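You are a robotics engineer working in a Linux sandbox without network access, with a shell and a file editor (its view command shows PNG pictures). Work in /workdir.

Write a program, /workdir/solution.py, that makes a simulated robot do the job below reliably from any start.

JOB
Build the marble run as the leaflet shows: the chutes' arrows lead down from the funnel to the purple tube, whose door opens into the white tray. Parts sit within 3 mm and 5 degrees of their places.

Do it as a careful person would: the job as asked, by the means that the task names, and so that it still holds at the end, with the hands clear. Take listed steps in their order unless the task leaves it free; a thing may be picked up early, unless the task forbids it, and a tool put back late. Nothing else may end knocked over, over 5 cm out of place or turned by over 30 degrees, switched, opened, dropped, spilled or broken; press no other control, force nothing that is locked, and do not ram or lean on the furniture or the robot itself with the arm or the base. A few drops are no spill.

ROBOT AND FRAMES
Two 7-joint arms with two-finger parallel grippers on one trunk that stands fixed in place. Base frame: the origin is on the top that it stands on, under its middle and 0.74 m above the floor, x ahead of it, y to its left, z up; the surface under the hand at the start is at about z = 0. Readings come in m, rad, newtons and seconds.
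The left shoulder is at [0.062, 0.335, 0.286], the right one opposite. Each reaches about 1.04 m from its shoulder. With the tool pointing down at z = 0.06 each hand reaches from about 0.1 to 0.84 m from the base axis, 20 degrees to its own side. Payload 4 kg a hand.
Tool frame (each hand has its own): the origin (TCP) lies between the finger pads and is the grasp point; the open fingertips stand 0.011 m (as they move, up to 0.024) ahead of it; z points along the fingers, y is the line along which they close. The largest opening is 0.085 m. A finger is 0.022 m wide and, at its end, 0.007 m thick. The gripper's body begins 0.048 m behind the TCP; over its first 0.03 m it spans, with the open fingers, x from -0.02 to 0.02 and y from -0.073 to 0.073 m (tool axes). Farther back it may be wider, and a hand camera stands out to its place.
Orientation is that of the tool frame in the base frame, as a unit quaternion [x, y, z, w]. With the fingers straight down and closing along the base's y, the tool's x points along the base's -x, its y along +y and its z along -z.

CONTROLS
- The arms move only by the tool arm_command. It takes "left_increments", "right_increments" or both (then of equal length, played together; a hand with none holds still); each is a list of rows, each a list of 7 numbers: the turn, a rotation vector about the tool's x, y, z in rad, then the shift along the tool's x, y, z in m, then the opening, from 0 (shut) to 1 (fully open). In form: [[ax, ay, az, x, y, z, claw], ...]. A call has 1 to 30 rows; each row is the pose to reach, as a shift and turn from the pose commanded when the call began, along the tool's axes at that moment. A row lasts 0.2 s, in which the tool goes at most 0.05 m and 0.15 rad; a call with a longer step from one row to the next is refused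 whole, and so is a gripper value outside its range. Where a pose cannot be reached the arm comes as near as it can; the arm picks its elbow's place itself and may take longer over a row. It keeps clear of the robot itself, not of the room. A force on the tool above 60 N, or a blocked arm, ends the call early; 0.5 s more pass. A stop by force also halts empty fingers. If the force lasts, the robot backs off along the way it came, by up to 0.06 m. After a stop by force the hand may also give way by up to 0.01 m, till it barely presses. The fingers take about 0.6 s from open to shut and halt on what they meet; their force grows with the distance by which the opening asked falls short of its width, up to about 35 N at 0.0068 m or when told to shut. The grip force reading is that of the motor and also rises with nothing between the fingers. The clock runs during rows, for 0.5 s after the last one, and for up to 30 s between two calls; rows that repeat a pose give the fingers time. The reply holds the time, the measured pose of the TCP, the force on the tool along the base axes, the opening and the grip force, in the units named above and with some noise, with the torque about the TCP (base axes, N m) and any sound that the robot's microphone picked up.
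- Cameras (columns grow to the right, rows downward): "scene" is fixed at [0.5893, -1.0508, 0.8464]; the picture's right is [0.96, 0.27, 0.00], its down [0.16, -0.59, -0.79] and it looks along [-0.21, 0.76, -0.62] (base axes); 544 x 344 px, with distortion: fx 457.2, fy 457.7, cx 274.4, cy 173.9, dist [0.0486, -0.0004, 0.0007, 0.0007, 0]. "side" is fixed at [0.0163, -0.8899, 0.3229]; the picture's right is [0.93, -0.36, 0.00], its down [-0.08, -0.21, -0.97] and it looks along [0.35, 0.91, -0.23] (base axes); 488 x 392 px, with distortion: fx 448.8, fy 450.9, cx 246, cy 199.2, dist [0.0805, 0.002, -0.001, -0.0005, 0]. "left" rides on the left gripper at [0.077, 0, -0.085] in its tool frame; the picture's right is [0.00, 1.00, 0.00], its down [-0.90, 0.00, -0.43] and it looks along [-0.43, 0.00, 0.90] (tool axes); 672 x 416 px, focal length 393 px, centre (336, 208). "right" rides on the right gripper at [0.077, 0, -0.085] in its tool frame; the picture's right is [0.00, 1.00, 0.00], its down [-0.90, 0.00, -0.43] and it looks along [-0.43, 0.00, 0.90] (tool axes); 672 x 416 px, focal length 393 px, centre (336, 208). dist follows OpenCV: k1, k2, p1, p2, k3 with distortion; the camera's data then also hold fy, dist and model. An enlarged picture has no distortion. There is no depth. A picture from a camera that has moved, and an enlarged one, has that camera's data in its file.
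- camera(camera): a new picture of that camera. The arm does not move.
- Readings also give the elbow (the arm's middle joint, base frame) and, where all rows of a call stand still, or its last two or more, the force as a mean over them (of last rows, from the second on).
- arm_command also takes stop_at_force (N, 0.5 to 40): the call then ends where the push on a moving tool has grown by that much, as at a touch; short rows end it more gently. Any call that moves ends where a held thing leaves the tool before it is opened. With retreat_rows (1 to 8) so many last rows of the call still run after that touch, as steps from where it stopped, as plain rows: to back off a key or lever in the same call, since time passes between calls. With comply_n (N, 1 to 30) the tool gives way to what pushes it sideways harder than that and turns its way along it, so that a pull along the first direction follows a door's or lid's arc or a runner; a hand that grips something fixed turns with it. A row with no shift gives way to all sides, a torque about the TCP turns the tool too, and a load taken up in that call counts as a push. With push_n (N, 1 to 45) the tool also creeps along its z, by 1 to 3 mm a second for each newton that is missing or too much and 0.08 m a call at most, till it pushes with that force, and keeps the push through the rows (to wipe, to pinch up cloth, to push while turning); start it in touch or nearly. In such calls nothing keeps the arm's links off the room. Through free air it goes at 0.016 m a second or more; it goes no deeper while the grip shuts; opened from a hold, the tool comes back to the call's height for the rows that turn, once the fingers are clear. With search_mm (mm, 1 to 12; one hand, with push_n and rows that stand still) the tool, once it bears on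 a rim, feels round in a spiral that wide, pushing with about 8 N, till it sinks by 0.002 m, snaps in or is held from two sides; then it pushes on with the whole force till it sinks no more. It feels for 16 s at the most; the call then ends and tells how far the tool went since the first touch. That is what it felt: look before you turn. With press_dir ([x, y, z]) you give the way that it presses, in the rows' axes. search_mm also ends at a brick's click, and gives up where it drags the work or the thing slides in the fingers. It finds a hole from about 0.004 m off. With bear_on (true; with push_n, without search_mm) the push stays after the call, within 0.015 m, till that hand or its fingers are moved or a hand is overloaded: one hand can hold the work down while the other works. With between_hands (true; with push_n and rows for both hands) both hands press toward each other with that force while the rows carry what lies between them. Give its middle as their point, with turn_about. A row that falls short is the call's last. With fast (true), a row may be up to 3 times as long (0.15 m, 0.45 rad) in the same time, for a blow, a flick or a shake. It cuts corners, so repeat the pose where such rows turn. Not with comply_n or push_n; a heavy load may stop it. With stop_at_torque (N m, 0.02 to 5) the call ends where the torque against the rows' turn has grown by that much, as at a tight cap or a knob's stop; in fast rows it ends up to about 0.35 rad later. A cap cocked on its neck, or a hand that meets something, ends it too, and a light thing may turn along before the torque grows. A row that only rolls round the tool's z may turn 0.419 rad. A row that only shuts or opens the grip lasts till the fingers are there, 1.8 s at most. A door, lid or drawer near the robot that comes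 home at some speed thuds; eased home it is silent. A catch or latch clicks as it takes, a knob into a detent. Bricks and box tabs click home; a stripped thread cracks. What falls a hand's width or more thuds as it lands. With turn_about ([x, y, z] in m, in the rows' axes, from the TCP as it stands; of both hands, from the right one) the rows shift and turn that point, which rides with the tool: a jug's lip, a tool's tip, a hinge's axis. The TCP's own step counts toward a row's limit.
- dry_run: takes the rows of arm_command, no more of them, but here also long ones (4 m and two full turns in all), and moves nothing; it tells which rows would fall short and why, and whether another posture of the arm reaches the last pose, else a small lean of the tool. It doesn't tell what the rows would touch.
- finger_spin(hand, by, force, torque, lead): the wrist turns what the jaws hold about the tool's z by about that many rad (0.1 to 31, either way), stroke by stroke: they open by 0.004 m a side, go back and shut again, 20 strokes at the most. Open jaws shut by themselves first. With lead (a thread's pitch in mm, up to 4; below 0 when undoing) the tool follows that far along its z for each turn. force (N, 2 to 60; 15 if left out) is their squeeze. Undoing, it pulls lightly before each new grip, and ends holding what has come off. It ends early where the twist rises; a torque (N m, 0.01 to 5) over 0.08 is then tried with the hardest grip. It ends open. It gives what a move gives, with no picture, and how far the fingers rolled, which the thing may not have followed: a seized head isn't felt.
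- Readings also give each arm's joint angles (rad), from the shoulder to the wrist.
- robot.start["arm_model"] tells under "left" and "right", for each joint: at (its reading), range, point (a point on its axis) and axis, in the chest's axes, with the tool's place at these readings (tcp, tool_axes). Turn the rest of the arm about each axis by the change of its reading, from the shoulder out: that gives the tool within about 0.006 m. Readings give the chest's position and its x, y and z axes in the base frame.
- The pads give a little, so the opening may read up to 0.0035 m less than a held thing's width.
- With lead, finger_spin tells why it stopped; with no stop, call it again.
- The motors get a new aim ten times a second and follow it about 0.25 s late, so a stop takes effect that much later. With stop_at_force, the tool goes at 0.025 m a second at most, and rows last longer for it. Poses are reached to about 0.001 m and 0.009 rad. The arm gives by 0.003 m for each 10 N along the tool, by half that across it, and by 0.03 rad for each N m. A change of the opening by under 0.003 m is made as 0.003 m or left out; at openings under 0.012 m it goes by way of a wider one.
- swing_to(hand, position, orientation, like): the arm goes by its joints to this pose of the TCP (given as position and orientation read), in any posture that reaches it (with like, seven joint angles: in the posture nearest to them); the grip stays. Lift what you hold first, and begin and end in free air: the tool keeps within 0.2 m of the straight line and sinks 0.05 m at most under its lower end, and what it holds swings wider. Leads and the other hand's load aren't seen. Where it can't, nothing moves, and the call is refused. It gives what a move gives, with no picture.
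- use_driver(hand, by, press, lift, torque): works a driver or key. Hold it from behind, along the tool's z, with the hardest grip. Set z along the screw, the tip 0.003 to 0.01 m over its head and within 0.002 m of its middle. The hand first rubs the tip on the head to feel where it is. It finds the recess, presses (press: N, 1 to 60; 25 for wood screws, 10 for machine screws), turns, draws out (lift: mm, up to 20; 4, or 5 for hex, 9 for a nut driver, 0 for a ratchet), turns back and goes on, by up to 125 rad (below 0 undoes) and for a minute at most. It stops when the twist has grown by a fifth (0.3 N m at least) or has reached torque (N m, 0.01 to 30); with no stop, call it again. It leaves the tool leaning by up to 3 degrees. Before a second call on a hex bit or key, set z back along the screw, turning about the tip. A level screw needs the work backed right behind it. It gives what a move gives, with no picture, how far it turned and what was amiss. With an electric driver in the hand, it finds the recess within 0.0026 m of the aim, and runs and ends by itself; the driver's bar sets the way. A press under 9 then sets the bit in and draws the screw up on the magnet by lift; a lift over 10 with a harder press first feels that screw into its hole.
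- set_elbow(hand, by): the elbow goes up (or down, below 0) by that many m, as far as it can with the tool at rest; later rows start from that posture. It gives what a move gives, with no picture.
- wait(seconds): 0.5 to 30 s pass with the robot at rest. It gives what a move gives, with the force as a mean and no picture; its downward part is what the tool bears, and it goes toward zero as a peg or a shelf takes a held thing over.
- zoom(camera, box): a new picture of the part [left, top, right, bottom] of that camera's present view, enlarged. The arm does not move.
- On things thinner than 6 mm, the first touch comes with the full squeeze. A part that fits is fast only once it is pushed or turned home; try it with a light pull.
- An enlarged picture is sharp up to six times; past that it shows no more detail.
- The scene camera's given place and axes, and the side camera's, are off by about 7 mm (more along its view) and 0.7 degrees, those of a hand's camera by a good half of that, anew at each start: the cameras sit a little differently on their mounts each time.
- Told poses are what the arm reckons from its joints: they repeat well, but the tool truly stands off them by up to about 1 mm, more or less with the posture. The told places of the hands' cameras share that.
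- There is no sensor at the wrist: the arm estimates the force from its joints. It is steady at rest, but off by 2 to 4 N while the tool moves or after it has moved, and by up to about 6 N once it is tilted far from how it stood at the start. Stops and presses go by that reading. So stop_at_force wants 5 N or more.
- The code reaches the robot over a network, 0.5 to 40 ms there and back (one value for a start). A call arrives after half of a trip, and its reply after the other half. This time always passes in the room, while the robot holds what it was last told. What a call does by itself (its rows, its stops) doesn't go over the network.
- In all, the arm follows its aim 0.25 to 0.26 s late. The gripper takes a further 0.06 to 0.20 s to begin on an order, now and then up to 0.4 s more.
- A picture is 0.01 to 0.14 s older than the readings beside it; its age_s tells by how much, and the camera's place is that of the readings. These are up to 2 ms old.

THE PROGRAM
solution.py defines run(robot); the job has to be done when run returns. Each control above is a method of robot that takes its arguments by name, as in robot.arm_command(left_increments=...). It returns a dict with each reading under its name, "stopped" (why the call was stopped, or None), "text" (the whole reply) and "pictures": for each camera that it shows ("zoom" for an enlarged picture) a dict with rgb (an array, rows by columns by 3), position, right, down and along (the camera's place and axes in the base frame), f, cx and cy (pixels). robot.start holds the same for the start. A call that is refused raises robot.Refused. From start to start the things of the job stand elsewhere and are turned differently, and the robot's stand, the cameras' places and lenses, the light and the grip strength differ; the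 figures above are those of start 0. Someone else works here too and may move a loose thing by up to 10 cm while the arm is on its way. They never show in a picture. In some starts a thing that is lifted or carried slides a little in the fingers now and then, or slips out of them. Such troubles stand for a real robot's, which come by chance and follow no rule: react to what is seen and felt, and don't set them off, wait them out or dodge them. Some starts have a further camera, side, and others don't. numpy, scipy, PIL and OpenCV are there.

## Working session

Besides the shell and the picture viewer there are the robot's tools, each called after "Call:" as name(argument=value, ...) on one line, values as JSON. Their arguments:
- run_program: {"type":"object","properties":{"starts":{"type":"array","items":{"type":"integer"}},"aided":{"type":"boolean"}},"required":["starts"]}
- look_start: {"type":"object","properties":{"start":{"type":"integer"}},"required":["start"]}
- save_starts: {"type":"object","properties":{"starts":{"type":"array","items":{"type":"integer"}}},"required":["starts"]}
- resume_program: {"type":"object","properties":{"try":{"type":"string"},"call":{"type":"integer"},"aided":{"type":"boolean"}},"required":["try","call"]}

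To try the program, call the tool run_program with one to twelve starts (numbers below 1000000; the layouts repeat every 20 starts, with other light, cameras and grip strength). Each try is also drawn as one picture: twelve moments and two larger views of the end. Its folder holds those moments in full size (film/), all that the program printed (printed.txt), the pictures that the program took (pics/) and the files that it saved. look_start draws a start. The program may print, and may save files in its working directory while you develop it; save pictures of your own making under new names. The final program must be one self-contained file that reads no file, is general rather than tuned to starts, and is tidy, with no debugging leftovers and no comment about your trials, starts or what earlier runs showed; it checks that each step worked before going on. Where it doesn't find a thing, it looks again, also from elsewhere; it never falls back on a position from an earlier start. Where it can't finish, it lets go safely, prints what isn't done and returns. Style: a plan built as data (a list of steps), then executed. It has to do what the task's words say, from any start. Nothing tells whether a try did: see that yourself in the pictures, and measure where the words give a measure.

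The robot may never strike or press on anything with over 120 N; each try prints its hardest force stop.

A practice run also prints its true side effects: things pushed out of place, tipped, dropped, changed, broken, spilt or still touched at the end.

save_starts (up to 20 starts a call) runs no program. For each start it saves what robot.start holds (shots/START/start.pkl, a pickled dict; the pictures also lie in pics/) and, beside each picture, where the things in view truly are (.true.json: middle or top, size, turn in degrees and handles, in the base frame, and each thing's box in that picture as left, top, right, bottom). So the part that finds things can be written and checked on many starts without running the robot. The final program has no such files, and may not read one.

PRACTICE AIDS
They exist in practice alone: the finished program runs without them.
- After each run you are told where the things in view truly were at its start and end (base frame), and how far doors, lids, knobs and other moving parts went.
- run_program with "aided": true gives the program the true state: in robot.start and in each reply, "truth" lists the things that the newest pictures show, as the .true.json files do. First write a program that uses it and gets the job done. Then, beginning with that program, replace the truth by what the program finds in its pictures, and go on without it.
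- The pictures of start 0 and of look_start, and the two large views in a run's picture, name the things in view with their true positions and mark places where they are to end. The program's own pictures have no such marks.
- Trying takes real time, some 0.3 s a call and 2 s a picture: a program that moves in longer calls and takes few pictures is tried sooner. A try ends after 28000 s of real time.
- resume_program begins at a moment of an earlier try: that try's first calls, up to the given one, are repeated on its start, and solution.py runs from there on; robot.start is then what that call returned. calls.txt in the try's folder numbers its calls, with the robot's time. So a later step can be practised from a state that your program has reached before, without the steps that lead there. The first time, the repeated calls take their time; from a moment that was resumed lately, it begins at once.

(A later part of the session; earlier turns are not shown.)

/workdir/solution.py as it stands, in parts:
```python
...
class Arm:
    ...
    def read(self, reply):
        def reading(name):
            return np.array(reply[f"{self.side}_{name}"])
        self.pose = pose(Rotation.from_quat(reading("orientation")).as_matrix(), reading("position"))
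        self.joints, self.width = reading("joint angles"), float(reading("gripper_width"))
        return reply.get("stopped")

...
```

View /workdir/runs/028_start1044/film.png

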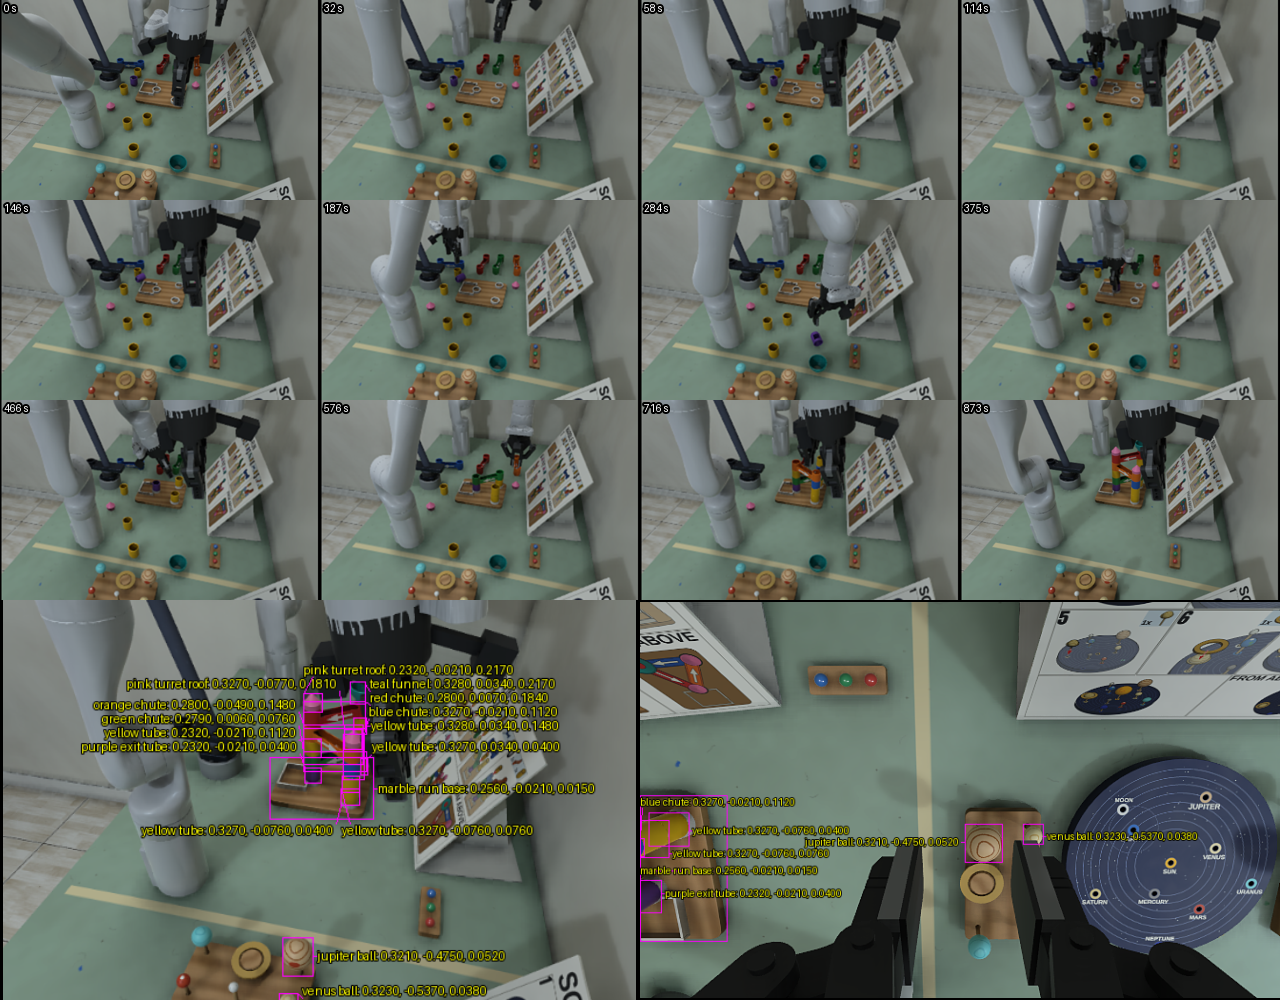

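```bash
cd /workdir && cat mk.sh && ./mk.sh final && wc solution.py && awk 'length>120' solution.py | wc -l && python3 -c "import ast;ast.parse(open('solution.py').read())" && sed -n 1,520p solution.py
```

```text
#!/bin/sh
cd /workdir; if [ "$1" = final ]; then cat src/[a-y]_*.py > solution.py; else cat src/[a-z]_*.py > solution.py; fi; python3 -m py_compile solution.py; wc -l solution.py
1953 solution.py
 1953 11436 96409 solution.py
0
"""Builds the marble run of the leaflet with two arms and their hand cameras.

The leaflet's steps are the list PLAN. The program surveys the table, calibrates the hand
cameras on the base's sockets, and then does each step in a loop of look, act and check.
Poses are 4 x 4 matrices in the base frame. A part's origin is the middle of its spigot's foot,
its z points up and its x along its arrow or out of its door.
"""
import contextlib
import copy
import functools
import itertools
from collections import Counter, namedtuple

import cv2
import numpy as np
from scipy import ndimage
from scipy.optimize import least_squares
from scipy.spatial.transform import Rotation, Slerp


# ---------------------------------------------------------------------------- the plan

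# A chute spans two columns and its arrow runs from the first to the second. Left and right
# are as in the leaflet, where the tray is in front.
Step = namedtuple("Step", "kind level columns")
PLAN = [
    Step("purple tube", 0, ("tray",)),
    Step("yellow tube", 0, ("left",)),
    Step("yellow tube", 0, ("right",)),
    Step("green chute", 1, ("left", "tray")),
    Step("yellow tube", 1, ("right",)),
    Step("blue chute", 2, ("right", "left")),
    Step("yellow tube", 2, ("tray",)),
    Step("orange chute", 3, ("tray", "right")),
    Step("yellow tube", 3, ("left",)),
    Step("pink roof", 4, ("right",)),
    Step("red chute", 4, ("left", "tray")),
    Step("pink roof", 5, ("tray",)),
    Step("teal funnel", 5, ("left",)),
]

MM = 0.001
SOCKETS = {"tray": (0.0, -0.025), "left": (-0.055, 0.0703), "right": (0.055, 0.0703)}
PLATE_HALF = (0.085, 0.105)
PLATE_TOP = 0.014
SOCKET_TOP = 0.026
SPIGOT = 0.008
LEVEL = 0.036
SPAN = 0.11


def carries(lower, upper):
    return upper.level == lower.level + 1 and bool(set(lower.columns) & set(upper.columns))


# ---------------------------------------------------------------------------- geometry

X, Y, Z = np.eye(3)


def turn(axis, angle):
    return Rotation.from_rotvec(np.asarray(axis, float) * angle).as_matrix()


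def pose(rotation=np.eye(3), place=(0, 0, 0)):
    result = np.eye(4)
    result[:3, :3], result[:3, 3] = rotation, place
    return result


def inverse(frame):
    return np.linalg.inv(frame)


def apply(frame, points):
    return np.asarray(points, float) @ frame[:3, :3].T + frame[:3, 3]


def shifted(frame, by):
    return pose(place=by) @ frame


def about(point, rotation):
    return pose(rotation, point - rotation @ point)


def rotation_vector(frame):
    return Rotation.from_matrix(frame[:3, :3]).as_rotvec()


def heading(vector):
    return np.arctan2(vector[1], vector[0])


def wrap(angle):
    return (angle + np.pi) % (2 * np.pi) - np.pi


def length(vectors):
    return np.linalg.norm(vectors, axis=-1)


def unit(vectors):
    return vectors / np.maximum(length(vectors), 1e-12)[..., None]


def angle_between(a, b):
    return float(np.arccos(np.clip(unit(a) @ unit(b), -1, 1)))


def circle(radius, z, count):
    angles = np.linspace(0, 2 * np.pi, count, endpoint=False)
    return np.stack([radius * np.cos(angles), radius * np.sin(angles), np.full(count, z)], 1)


def grid(*axes):
    return np.stack(np.meshgrid(*axes, indexing="ij"), -1)


def box_distance(points, low, high):
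    beyond = np.maximum(np.asarray(low) - points, points - np.asarray(high))
    return length(np.maximum(beyond, 0)) + np.minimum(beyond.max(-1), 0)


def box_crossing(points, eye, low, high):
    """At which shares of the way from each point to the eye the box begins and ends."""
    rays = eye - points
    ends = np.stack([low - points, high - points]) / np.where(np.abs(rays) < 1e-9, 1e-9, rays)
    return np.maximum(ends.min(0).max(-1), MM / length(rays)), np.minimum(ends.max(0).min(-1), 1)


def segment_distance(points, start, end):
    along = np.subtract(end, start)
    share = np.clip((points - start) @ along / (along @ along), 0, 1)
    return length(points - start - share[..., None] * along)


# ---------------------------------------------------------------------------- the parts' shapes

class Shape:
    """Turned bodies on upright axes, less doors, plus boxes. Profiles are (z, radius); all is given in mm."""

    def __init__(self, outer, inner, rims, axes=((0, 0),), lines=(), boxes=(), doors=()):
        self.outer, self.inner, self.rims = (np.array(v, float) * MM for v in (outer, inner, rims))
        self.axes = np.array([(x, y, 0) for x, y in axes], float) * MM
        self.lines, self.boxes, self.doors = (np.reshape(v, (-1, 2, 3)) * MM for v in (lines, boxes, doors))
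        self.height, self.radius = self.outer.max(0)
        self.middle = Z * self.height / 2
        hull = np.vstack([circle(r, z, 24) for z, r in self.outer])
        pieces = [hull[hull[:, 2] < SPIGOT], hull[hull[:, 2] >= SPIGOT]]
        self.pieces = [piece + axis for piece in pieces if len(piece) for axis in self.axes]
        self.pieces += [grid(*box.T).reshape(-1, 3) for box in self.boxes]
        self.corners = np.vstack(self.pieces)
        self.reach = length(self.corners - self.middle).max()

    def solid(self, points, grow=-0.3 * MM):
        z = points[..., 2]
        level = (z > self.outer[0, 0] - grow) & (z < self.height + grow)
        outer = np.interp(z, *self.outer.T) + grow
        inner = np.interp(z, *self.inner.T) - grow
        result = np.zeros(z.shape, bool)
        for axis in self.axes:
            radius = np.hypot(points[..., 0] - axis[0], points[..., 1] - axis[1])
            result |= level & (radius < outer) & (radius > inner)
        for low, high in self.doors:
            result &= ~((points > low + grow) & (points < high - grow)).all(-1)
        for low, high in self.boxes:
            result |= ((points > low - grow) & (points < high + grow)).all(-1)
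        return result

    def distance(self, points):
        """Distance from the shape with its turned bodies taken as full cylinders."""
        result = [box_distance(points, *box) for box in self.boxes]
        for axis in self.axes:
            flat = np.stack([length((points - axis)[..., :2]), points[..., 2]], -1)
            result.append(box_distance(flat, (-1, 0), (self.radius, self.height)))
        return np.min(result, 0)

    def edges(self, eye):
        """Points and tangents of the creases and of the outline as seen from the eye."""
        points, tangents, lines = [], [], list(self.lines)
        for axis in self.axes:
            for z, radius in self.rims:
                ring = circle(radius, z, max(8, int(radius / 0.25 / MM)))
                points.append(ring + axis)
                tangents.append(unit(np.cross(Z, ring)))
            away = eye - axis
            for (z0, r0), (z1, r1) in zip(self.outer, self.outer[1:]):
                if z1 - z0 < 6 * MM:
                    continue
                cosine = (r0 + (r1 - r0) / (z1 - z0) * (away[2] - z0)) / (length(away[:2]) + 1e-9)
                for side in (-1, 1) if abs(cosine) < 1 else ():
                    out = turn(Z, heading(away) + side * np.arccos(cosine)) @ X
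                    lines.append((axis + out * r0 + Z * z0, axis + out * r1 + Z * z1))
        for start, end in lines:
            count = int(np.clip(length(end - start) / 1.5 / MM, 10, 30))
            points.append(np.linspace(start, end, count + 2)[1:-1])
            tangents.append(np.tile(unit(end - start), (count, 1)))
        return np.vstack(points), np.vstack(tangents)


FOOT = [(0, 13.7), (1, 14.7), (7.99, 14.7), (8, 18)]
BARREL = dict(outer=FOOT + [(43.5, 18), (44, 17.5)],
              inner=[(0, 11), (8, 11), (12, 15.1), (43.2, 15.1), (44, 15.9)],
              rims=[(43.6, 17.9), (43.2, 15.1), (8, 18), (0.8, 14.6), (0, 11)])
TUBE = Shape(**BARREL)
EXIT = Shape(outer=BARREL["outer"], inner=[(14.9, -1), (15, 15.1)] + BARREL["inner"][-2:], rims=BARREL["rims"],
             lines=[[(x, y, 15), (x, y, 36)] for x in (10.9, 14.6) for y in (-10.5, 10.5)],
             doors=[[(0, -10.5, 15), (19, 10.5, 36)]])
SLOPE = -0.067
ARROW = [(-28.3, -2.6), (3.9, -2.6), (3.9, -8.2), (28.3, 0), (3.9, 8.2), (3.9, 2.6), (-28.3, 2.6), (-28.3, -2.6)]
CHUTE = Shape(**BARREL, axes=[(-55, 0), (55, 0)],
              lines=[[(x, y, z + SLOPE * x) for x in (-40, 40)] for y in (-13, 13) for z in (12.5, 29.5)]
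              + [[(x, y, 14.2 + SLOPE * x) for x, y in ends] for ends in zip(ARROW, ARROW[1:])],
              boxes=[[(-40, -13, 10.5), (40, 13, 12)], [(-67, -12, 14), (-43, 12, 17)],
                     [(-42, -13, 14), (42, -10, 27)], [(-42, 10, 14), (42, 13, 27)]],
              doors=[[(-55, -10.5, 12), (55, 10.5, 33)]])
RIM = Shape(outer=[(35, 18)] + BARREL["outer"][-2:], inner=BARREL["inner"], rims=BARREL["rims"][:2])
ROOF = Shape(outer=FOOT + [(19, 18), (37.3, 1.5), (38, 0.2)], inner=[(0, -1), (38, -1)],
             rims=[(19, 18), (8, 18), (0.8, 14.6), (0, 11)])
FUNNEL = Shape(outer=FOOT + [(12, 18), (26, 28.5), (38, 28.5)],
               inner=[(0, 11), (10, 11), (28, 26), (38, 26)],
               rims=[(38, 28.5), (38, 26), (26, 28.5), (8, 18), (0.8, 14.6), (0, 11)])
COLLAR = dict(outer=[(14, 19), (26, 19)], inner=[(14, 15), (25.2, 15), (26, 15.6)], rims=[(26, 19), (25.8, 15.2)])
SOCKET = Shape(**COLLAR)
BASE = Shape(**COLLAR, axes=np.array(list(SOCKETS.values())) / MM,
             lines=[[(x, -96, 30), (x, -34, 30)] for x in (-40, -36, 36, 40)]
             + [[(-36, y, 30), (36, y, 30)] for y in (-100, -96)]
             + [[(x, 0, 14), (x, y, 14)] for x in (-85, 85) for y in (-90, 90)]
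             + [[(0, y, 14), (x, y, 14)] for x in (-70, 70) for y in (-105, 105)],
             boxes=[[(-85, -105, 0), (85, 105, 14)], [(-40, -100, 14), (40, -96, 30)],
                    [(-40, -100, 14), (-36, -30, 30)], [(36, -100, 14), (40, -30, 30)],
                    [(-40, -34, 14), (-20, -30, 30)], [(20, -34, 14), (40, -30, 30)]])
SHAPES = {"tube": TUBE, "chute": CHUTE, "roof": ROOF, "funnel": FUNNEL,
          "rim": RIM, "socket": SOCKET, "base": BASE}


class Body:
    """A thing of the kit, where it is believed to be."""

    def __init__(self, kind, frame):
        self.kind, self.pose = kind, frame
        self.colour, self.form = kind.split()
        self.shape = EXIT if kind == "purple tube" else SHAPES[self.form]

    @property
    def middle(self):
        return apply(self.pose, self.shape.middle)

    @property
    def lean(self):
        return angle_between(self.pose[:3, 2], Z)

    @property
    def fallen(self):
        return self.lean > 0.5

    @property
    def stands(self):
        """Whether it is upright on the table itself."""
        return self.lean < 0.1 and self.pose[2, 3] < 0.005

    @property
    def corners(self):
        return apply(self.pose, self.shape.corners)

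    @property
    def ends(self):
        """The foot and the top of each upright axis."""
        return apply(self.pose, np.vstack([self.shape.axes, self.shape.axes + Z * self.shape.height]))

    @property
    def round(self):
        return self.shape not in (CHUTE, EXIT)

    def spun(self, angle):
        return Body(self.kind, self.pose @ pose(turn(Z, angle)))

    def moved(self, change):
        return Body(self.kind, change @ self.pose)

    def apart(self, other):
        """How far this pose of the thing is from the other, at the corner that differs most."""
        return length(self.corners - other.corners).max()

    def coincides(self, other):
        return self.kind == other.kind and length(self.ends - other.ends).max() < 2.5 * MM

    def distance(self, points):
        return self.shape.distance(apply(inverse(self.pose), points))

    def hides(self, points, eye, grow=-0.3 * MM):
        back = inverse(self.pose)
        points, eye = apply(back, points), apply(back, eye)
        corners = self.shape.corners
        enter, leave = box_crossing(points, eye, corners.min(0) - grow, corners.max(0) + grow)
        crossing = np.flatnonzero(enter < leave)
        shares = np.linspace(enter[crossing], leave[crossing], 70)[..., None]
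        result = np.zeros(len(points), bool)
        result[crossing] = self.shape.solid(points[crossing] + shares * (eye - points[crossing]), grow).any(0)
        return result


# ---------------------------------------------------------------------------- pictures

WIDEST = 0.085
TABLE_TINT = np.array([0.83, 1.0, 0.86], np.float32)
# Ranges of hue in degrees and of saturation, after the picture is balanced on the table.
COLOURS = {
    "yellow": [(39, 60, 0.58, 1), (32, 60, 0.78, 1)],
    "orange": [(12, 29, 0.68, 1), (12, 23, 0.4, 1)],
    "red": [(352, 371, 0.4, 1)],
    "pink": [(312, 351, 0.22, 0.72)],
    "purple": [(245, 295, 0.18, 1)],
    "blue": [(200, 240, 0.35, 1)],
    "teal": [(157, 196, 0.45, 1)],
    "green": [(115, 152, 0.36, 1)],
    "wooden": [(24, 42, 0.3, 0.68)],
    "table": [(105, 165, 0.1, 0.32), (80, 105, 0.17, 0.32)],
}


def fingertip(opening):
    """How far the fingertips stand ahead of the tool's origin."""
    return 0.0245 - 0.0135 * (opening / WIDEST) ** 3


def gripper_boxes(opening):
    """The fingers, their links, the gripper's body and what is mounted on it, in tool axes."""
    half, tip = opening / 2, fingertip(opening)
    finger = np.array([[(-0.011, half, tip - 0.038), (0.011, half + 0.0075, tip)],
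                       [(-0.0075, half, tip - 0.04), (0.0075, half + 0.0135, tip - 0.006)],
                       [(-0.0135, half, tip - 0.055), (0.0135, half + 0.018, tip - 0.036)],
                       [(-0.0135, half, tip - 0.075), (0.0135, half + 0.035, tip - 0.043)],
                       [(-0.02, 0, -0.102), (0.02, 0.07, -0.042)]])
    body = [[(-0.056, -0.014, -0.12), (-0.03, 0.014, -0.082)],
            [(0.04, -0.015, -0.125), (0.102, 0.015, -0.078)],
            [(-0.039, -0.039, -0.31), (0.039, 0.039, -0.1)],
            [(0.03, -0.047, -0.165), (0.082, 0.047, -0.137)]]
    return np.vstack([finger, np.sort(finger * (1, -1, 1), 1), body])


def told_pose(picture):
    axes = Rotation.from_matrix(np.column_stack([picture[k] for k in ("right", "down", "along")]))
    return pose(axes.as_matrix(), picture["position"])


def balance(shot):
    """Gains that take a camera's colour cast away. The commonest tint in front of the robot is the table's."""
    places = grid(np.arange(0.1, 0.45, 0.005), np.arange(-0.35, 0.35, 0.005), [0]).reshape(-1, 3)
    colours = sample(shot.rgb, shot.project(places[shot.sees(places)])[None])[0] + 0.5
    tints = colours / colours[:, 1:2]
    for _ in range(4):
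        apart = length(tints - np.median(tints, 0))
        tints = tints[apart <= np.percentile(apart, 80)]
    return TABLE_TINT / np.median(tints, 0)


class Shot:
    """A picture of a hand camera, with the camera's corrected pose."""

    def __init__(self, picture, tool, opening, mount=np.eye(4), gains=1.0):
        self.told, self.tool = told_pose(picture), tool
        self.focal = float(picture["f"])
        self.centre = np.array([picture["cx"], picture["cy"]]) - 0.5
        self.rgb = cv2.GaussianBlur(picture["rgb"].astype(np.float32) * np.float32(gains), (0, 0), 0.8)
        self.size = self.rgb.shape[:2]
        self.hsv = cv2.cvtColor(self.rgb, cv2.COLOR_RGB2HSV)
        self.opening, self.masks = opening, {}
        self.remount(mount)

    def remount(self, mount):
        self.pose = self.told @ mount
        self.eye = self.pose[:3, 3]
        self.fingers = gripper_boxes(self.opening)[:10] + np.array([[-1, 0, -1], [1, 0, 1]]) * 1.5 * MM
        hidden = self.fill([apply(self.tool, grid(*box.T).reshape(-1, 3)) for box in self.fingers])
        self.clear = ~grown(hidden, 3)

    def around(self, point, radius):
        """The part of the picture that shows everything within the radius of the point."""
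        middle, half = self.project(point), 1.35 * radius * self.scale(point) + 8
        size = np.array(self.size[::-1])
        left, top = np.clip(middle - half, 0, size - 8).astype(int)
        right, bottom = np.clip(middle + half, 8, size).astype(int)
        part = copy.copy(self)
        part.rgb, part.hsv, part.clear = (v[top:bottom, left:right] for v in (self.rgb, self.hsv, self.clear))
        part.centre, part.size, part.masks = self.centre - (left, top), part.clear.shape, {}
        return part

    def project(self, points):
        local = (points - self.eye) @ self.pose[:3, :3]
        return self.centre + self.focal * local[..., :2] / np.maximum(local[..., 2:], 0.005)

    def rays(self, pixels):
        flat = (np.asarray(pixels, float) - self.centre) / self.focal
        return unit(np.concatenate([flat, np.ones_like(flat[..., :1])], -1)) @ self.pose[:3, :3].T

    def on_level(self, pixels, z):
        rays = self.rays(pixels)
        return self.eye + rays * (z - self.eye[2]) / np.minimum(rays[..., 2:], -0.01)

    def scale(self, point):
        """Pixels per metre at that point."""
        return self.focal / max((point - self.eye) @ self.pose[:3, 2], 0.02)

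    def fill(self, pieces):
        mask = np.zeros(self.size, np.uint8)
        for piece in pieces:
            outline = np.clip(self.project(piece) * 8, -1e5, 1e5).round().astype(np.int32)
            cv2.fillConvexPoly(mask, cv2.convexHull(outline), 1, shift=3)
        return mask > 0

    def silhouette(self, body):
        pieces = body.shape.pieces
        if body.form == "chute":
            pieces = pieces[:4] + [CHUTE.lines.reshape(-1, 3)]
        return self.fill([apply(body.pose, piece) for piece in pieces])

    def mask(self, colour):
        if colour not in self.masks:
            hue, saturation, value = np.moveaxis(self.hsv, -1, 0)
            found = np.zeros(self.size, bool)
            for h0, h1, s0, s1 in COLOURS[colour]:
                found |= ((hue - h0) % 360 <= h1 - h0) & (saturation >= s0) & (saturation <= s1)
            self.masks[colour] = found & (value > 35 if colour == "table" else saturation * value > 9)
        return self.masks[colour]

    def sees(self, points):
        """Whether the points are in the picture and not behind the fingers."""
        pixels, back = self.project(points), inverse(self.tool)
        result = ((pixels > 2) & (pixels < np.array(self.size[::-1]) - 3)).all(-1)
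        for box in self.fingers:
            result &= np.greater(*box_crossing(apply(back, points), apply(back, self.eye), *box))
        return result


def lookup(image, pixels, outside=0):
    column, row = np.moveaxis(np.rint(pixels).astype(int), -1, 0)
    inside = (column >= 0) & (column < image.shape[1]) & (row >= 0) & (row < image.shape[0])
    return np.where(inside, image[row * inside, column * inside], outside)


def sample(image, pixels):
    return cv2.remap(image, np.ascontiguousarray(pixels, np.float32), None, cv2.INTER_LINEAR,
                     borderMode=cv2.BORDER_REPLICATE)


def grown(mask, radius):
    """The mask grown by so many pixels, or shrunk if the radius is negative."""
    disc = cv2.getStructuringElement(cv2.MORPH_ELLIPSE, (2 * max(1, round(abs(radius))) + 1,) * 2)
    return (cv2.dilate if radius > 0 else cv2.erode)(mask.astype(np.uint8), disc) > 0


# ---------------------------------------------------------------------------- fitting shapes to pictures

Fit = namedtuple("Fit", "body support")


def freedom(shifts=(), turns=()):
    """The ways in which a pose may be off, each as long as it may be off."""
    return np.array([[*v, 0, 0, 0] for v in shifts] + [[0, 0, 0, *v] for v in turns], float)


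def visible_edges(shot, body, others):
    points, tangents = body.shape.edges(apply(inverse(body.pose), shot.eye))
    points, tangents = apply(body.pose, points), tangents @ body.pose[:3, :3].T
    keep = shot.sees(points) & ~body.hides(points, shot.eye)
    for other in others:
        keep[keep] = ~other.hides(points[keep], shot.eye, 0.5 * MM)
    points, tangents = points[keep], tangents[keep]
    pixels = shot.project(points)
    along = unit(shot.project(points + tangents * 1e-4) - pixels)
    return points, pixels, along[:, ::-1] * (1, -1)


def flow(shot, points, pivot, ways):
    """How the points move in the picture for each of the ways."""
    motion = ways[:, None, :3] + np.cross(ways[:, None, 3:], points - pivot)
    return (shot.project(points + 0.01 * motion) - shot.project(points)) * 100


def displaced(body, twist):
    return body.moved(shifted(about(body.middle, turn(twist[3:], 1)), twist[:3]))


def edge_field(shot, colour):
    """Edges of that colour as complex numbers: strength up to 1, and twice the direction."""
    across, down = (cv2.Sobel(shot.rgb, cv2.CV_32F, i, 1 - i) / 8 for i in (1, 0))
    xx, yy, xy = (across * across).sum(2), (down * down).sum(2), (across * down).sum(2)
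    field = np.dstack([xx - yy, 2 * xy]) / (xx + yy + (2 + 0.04 * shot.hsv[..., 2]) ** 2)[..., None]
    return field * grown(shot.mask(colour), 12 if colour == "wooden" else 3)[..., None]


def search(shots, body, ways, others):
    """The pose within the ways whose edges best lie on the pictures', from coarse to fine."""
    views, slopes = [], []
    for shot in shots:
        shot = shot.around(body.middle, body.shape.reach + length(np.abs(ways[:, :3]).sum(0)))
        points, pixels, normals = (v[::1 + len(v) // 200] for v in visible_edges(shot, body, others))
        if len(points) >= 20:
            motion = flow(shot, points, body.middle, ways)
            views.append((edge_field(shot, body.colour), pixels, motion, np.conj((normals @ (1, 1j)) ** 2)))
            slopes.extend((motion * normals).sum(2).T)
    if not views:
        return body
    _, spans, modes = np.linalg.svd(slopes / np.sqrt(len(slopes)), full_matrices=False)
    finest = max(1.0, 0.35 * MM * shots[0].scale(body.middle))
    blur = max(finest, spans.max() / 6)
    dice = np.random.default_rng(0)
    trials = np.vstack([np.zeros(len(ways)), dice.uniform(-1, 1, (250 * len(ways), len(ways)))])

    def scores(field, pixels, motion, direction):
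        soft = cv2.GaussianBlur(field, (0, 0), blur) @ np.array([1, 1j], np.complex64)
        return (lookup(soft, pixels + np.tensordot(trials, motion, 1)) * direction).real.sum(1)

    for _ in range(5):
        best = trials[np.argsort(-sum(scores(*view) for view in views))[:10]]
        scatter = dice.normal(size=(20 * len(ways), 10, len(ways))) * np.minimum(blur / spans, 0.4)
        trials = np.clip(np.vstack([best, *(best + 0.8 * scatter @ modes)]), -1.1, 1.1)
        blur = max(finest, blur * 0.55)
```

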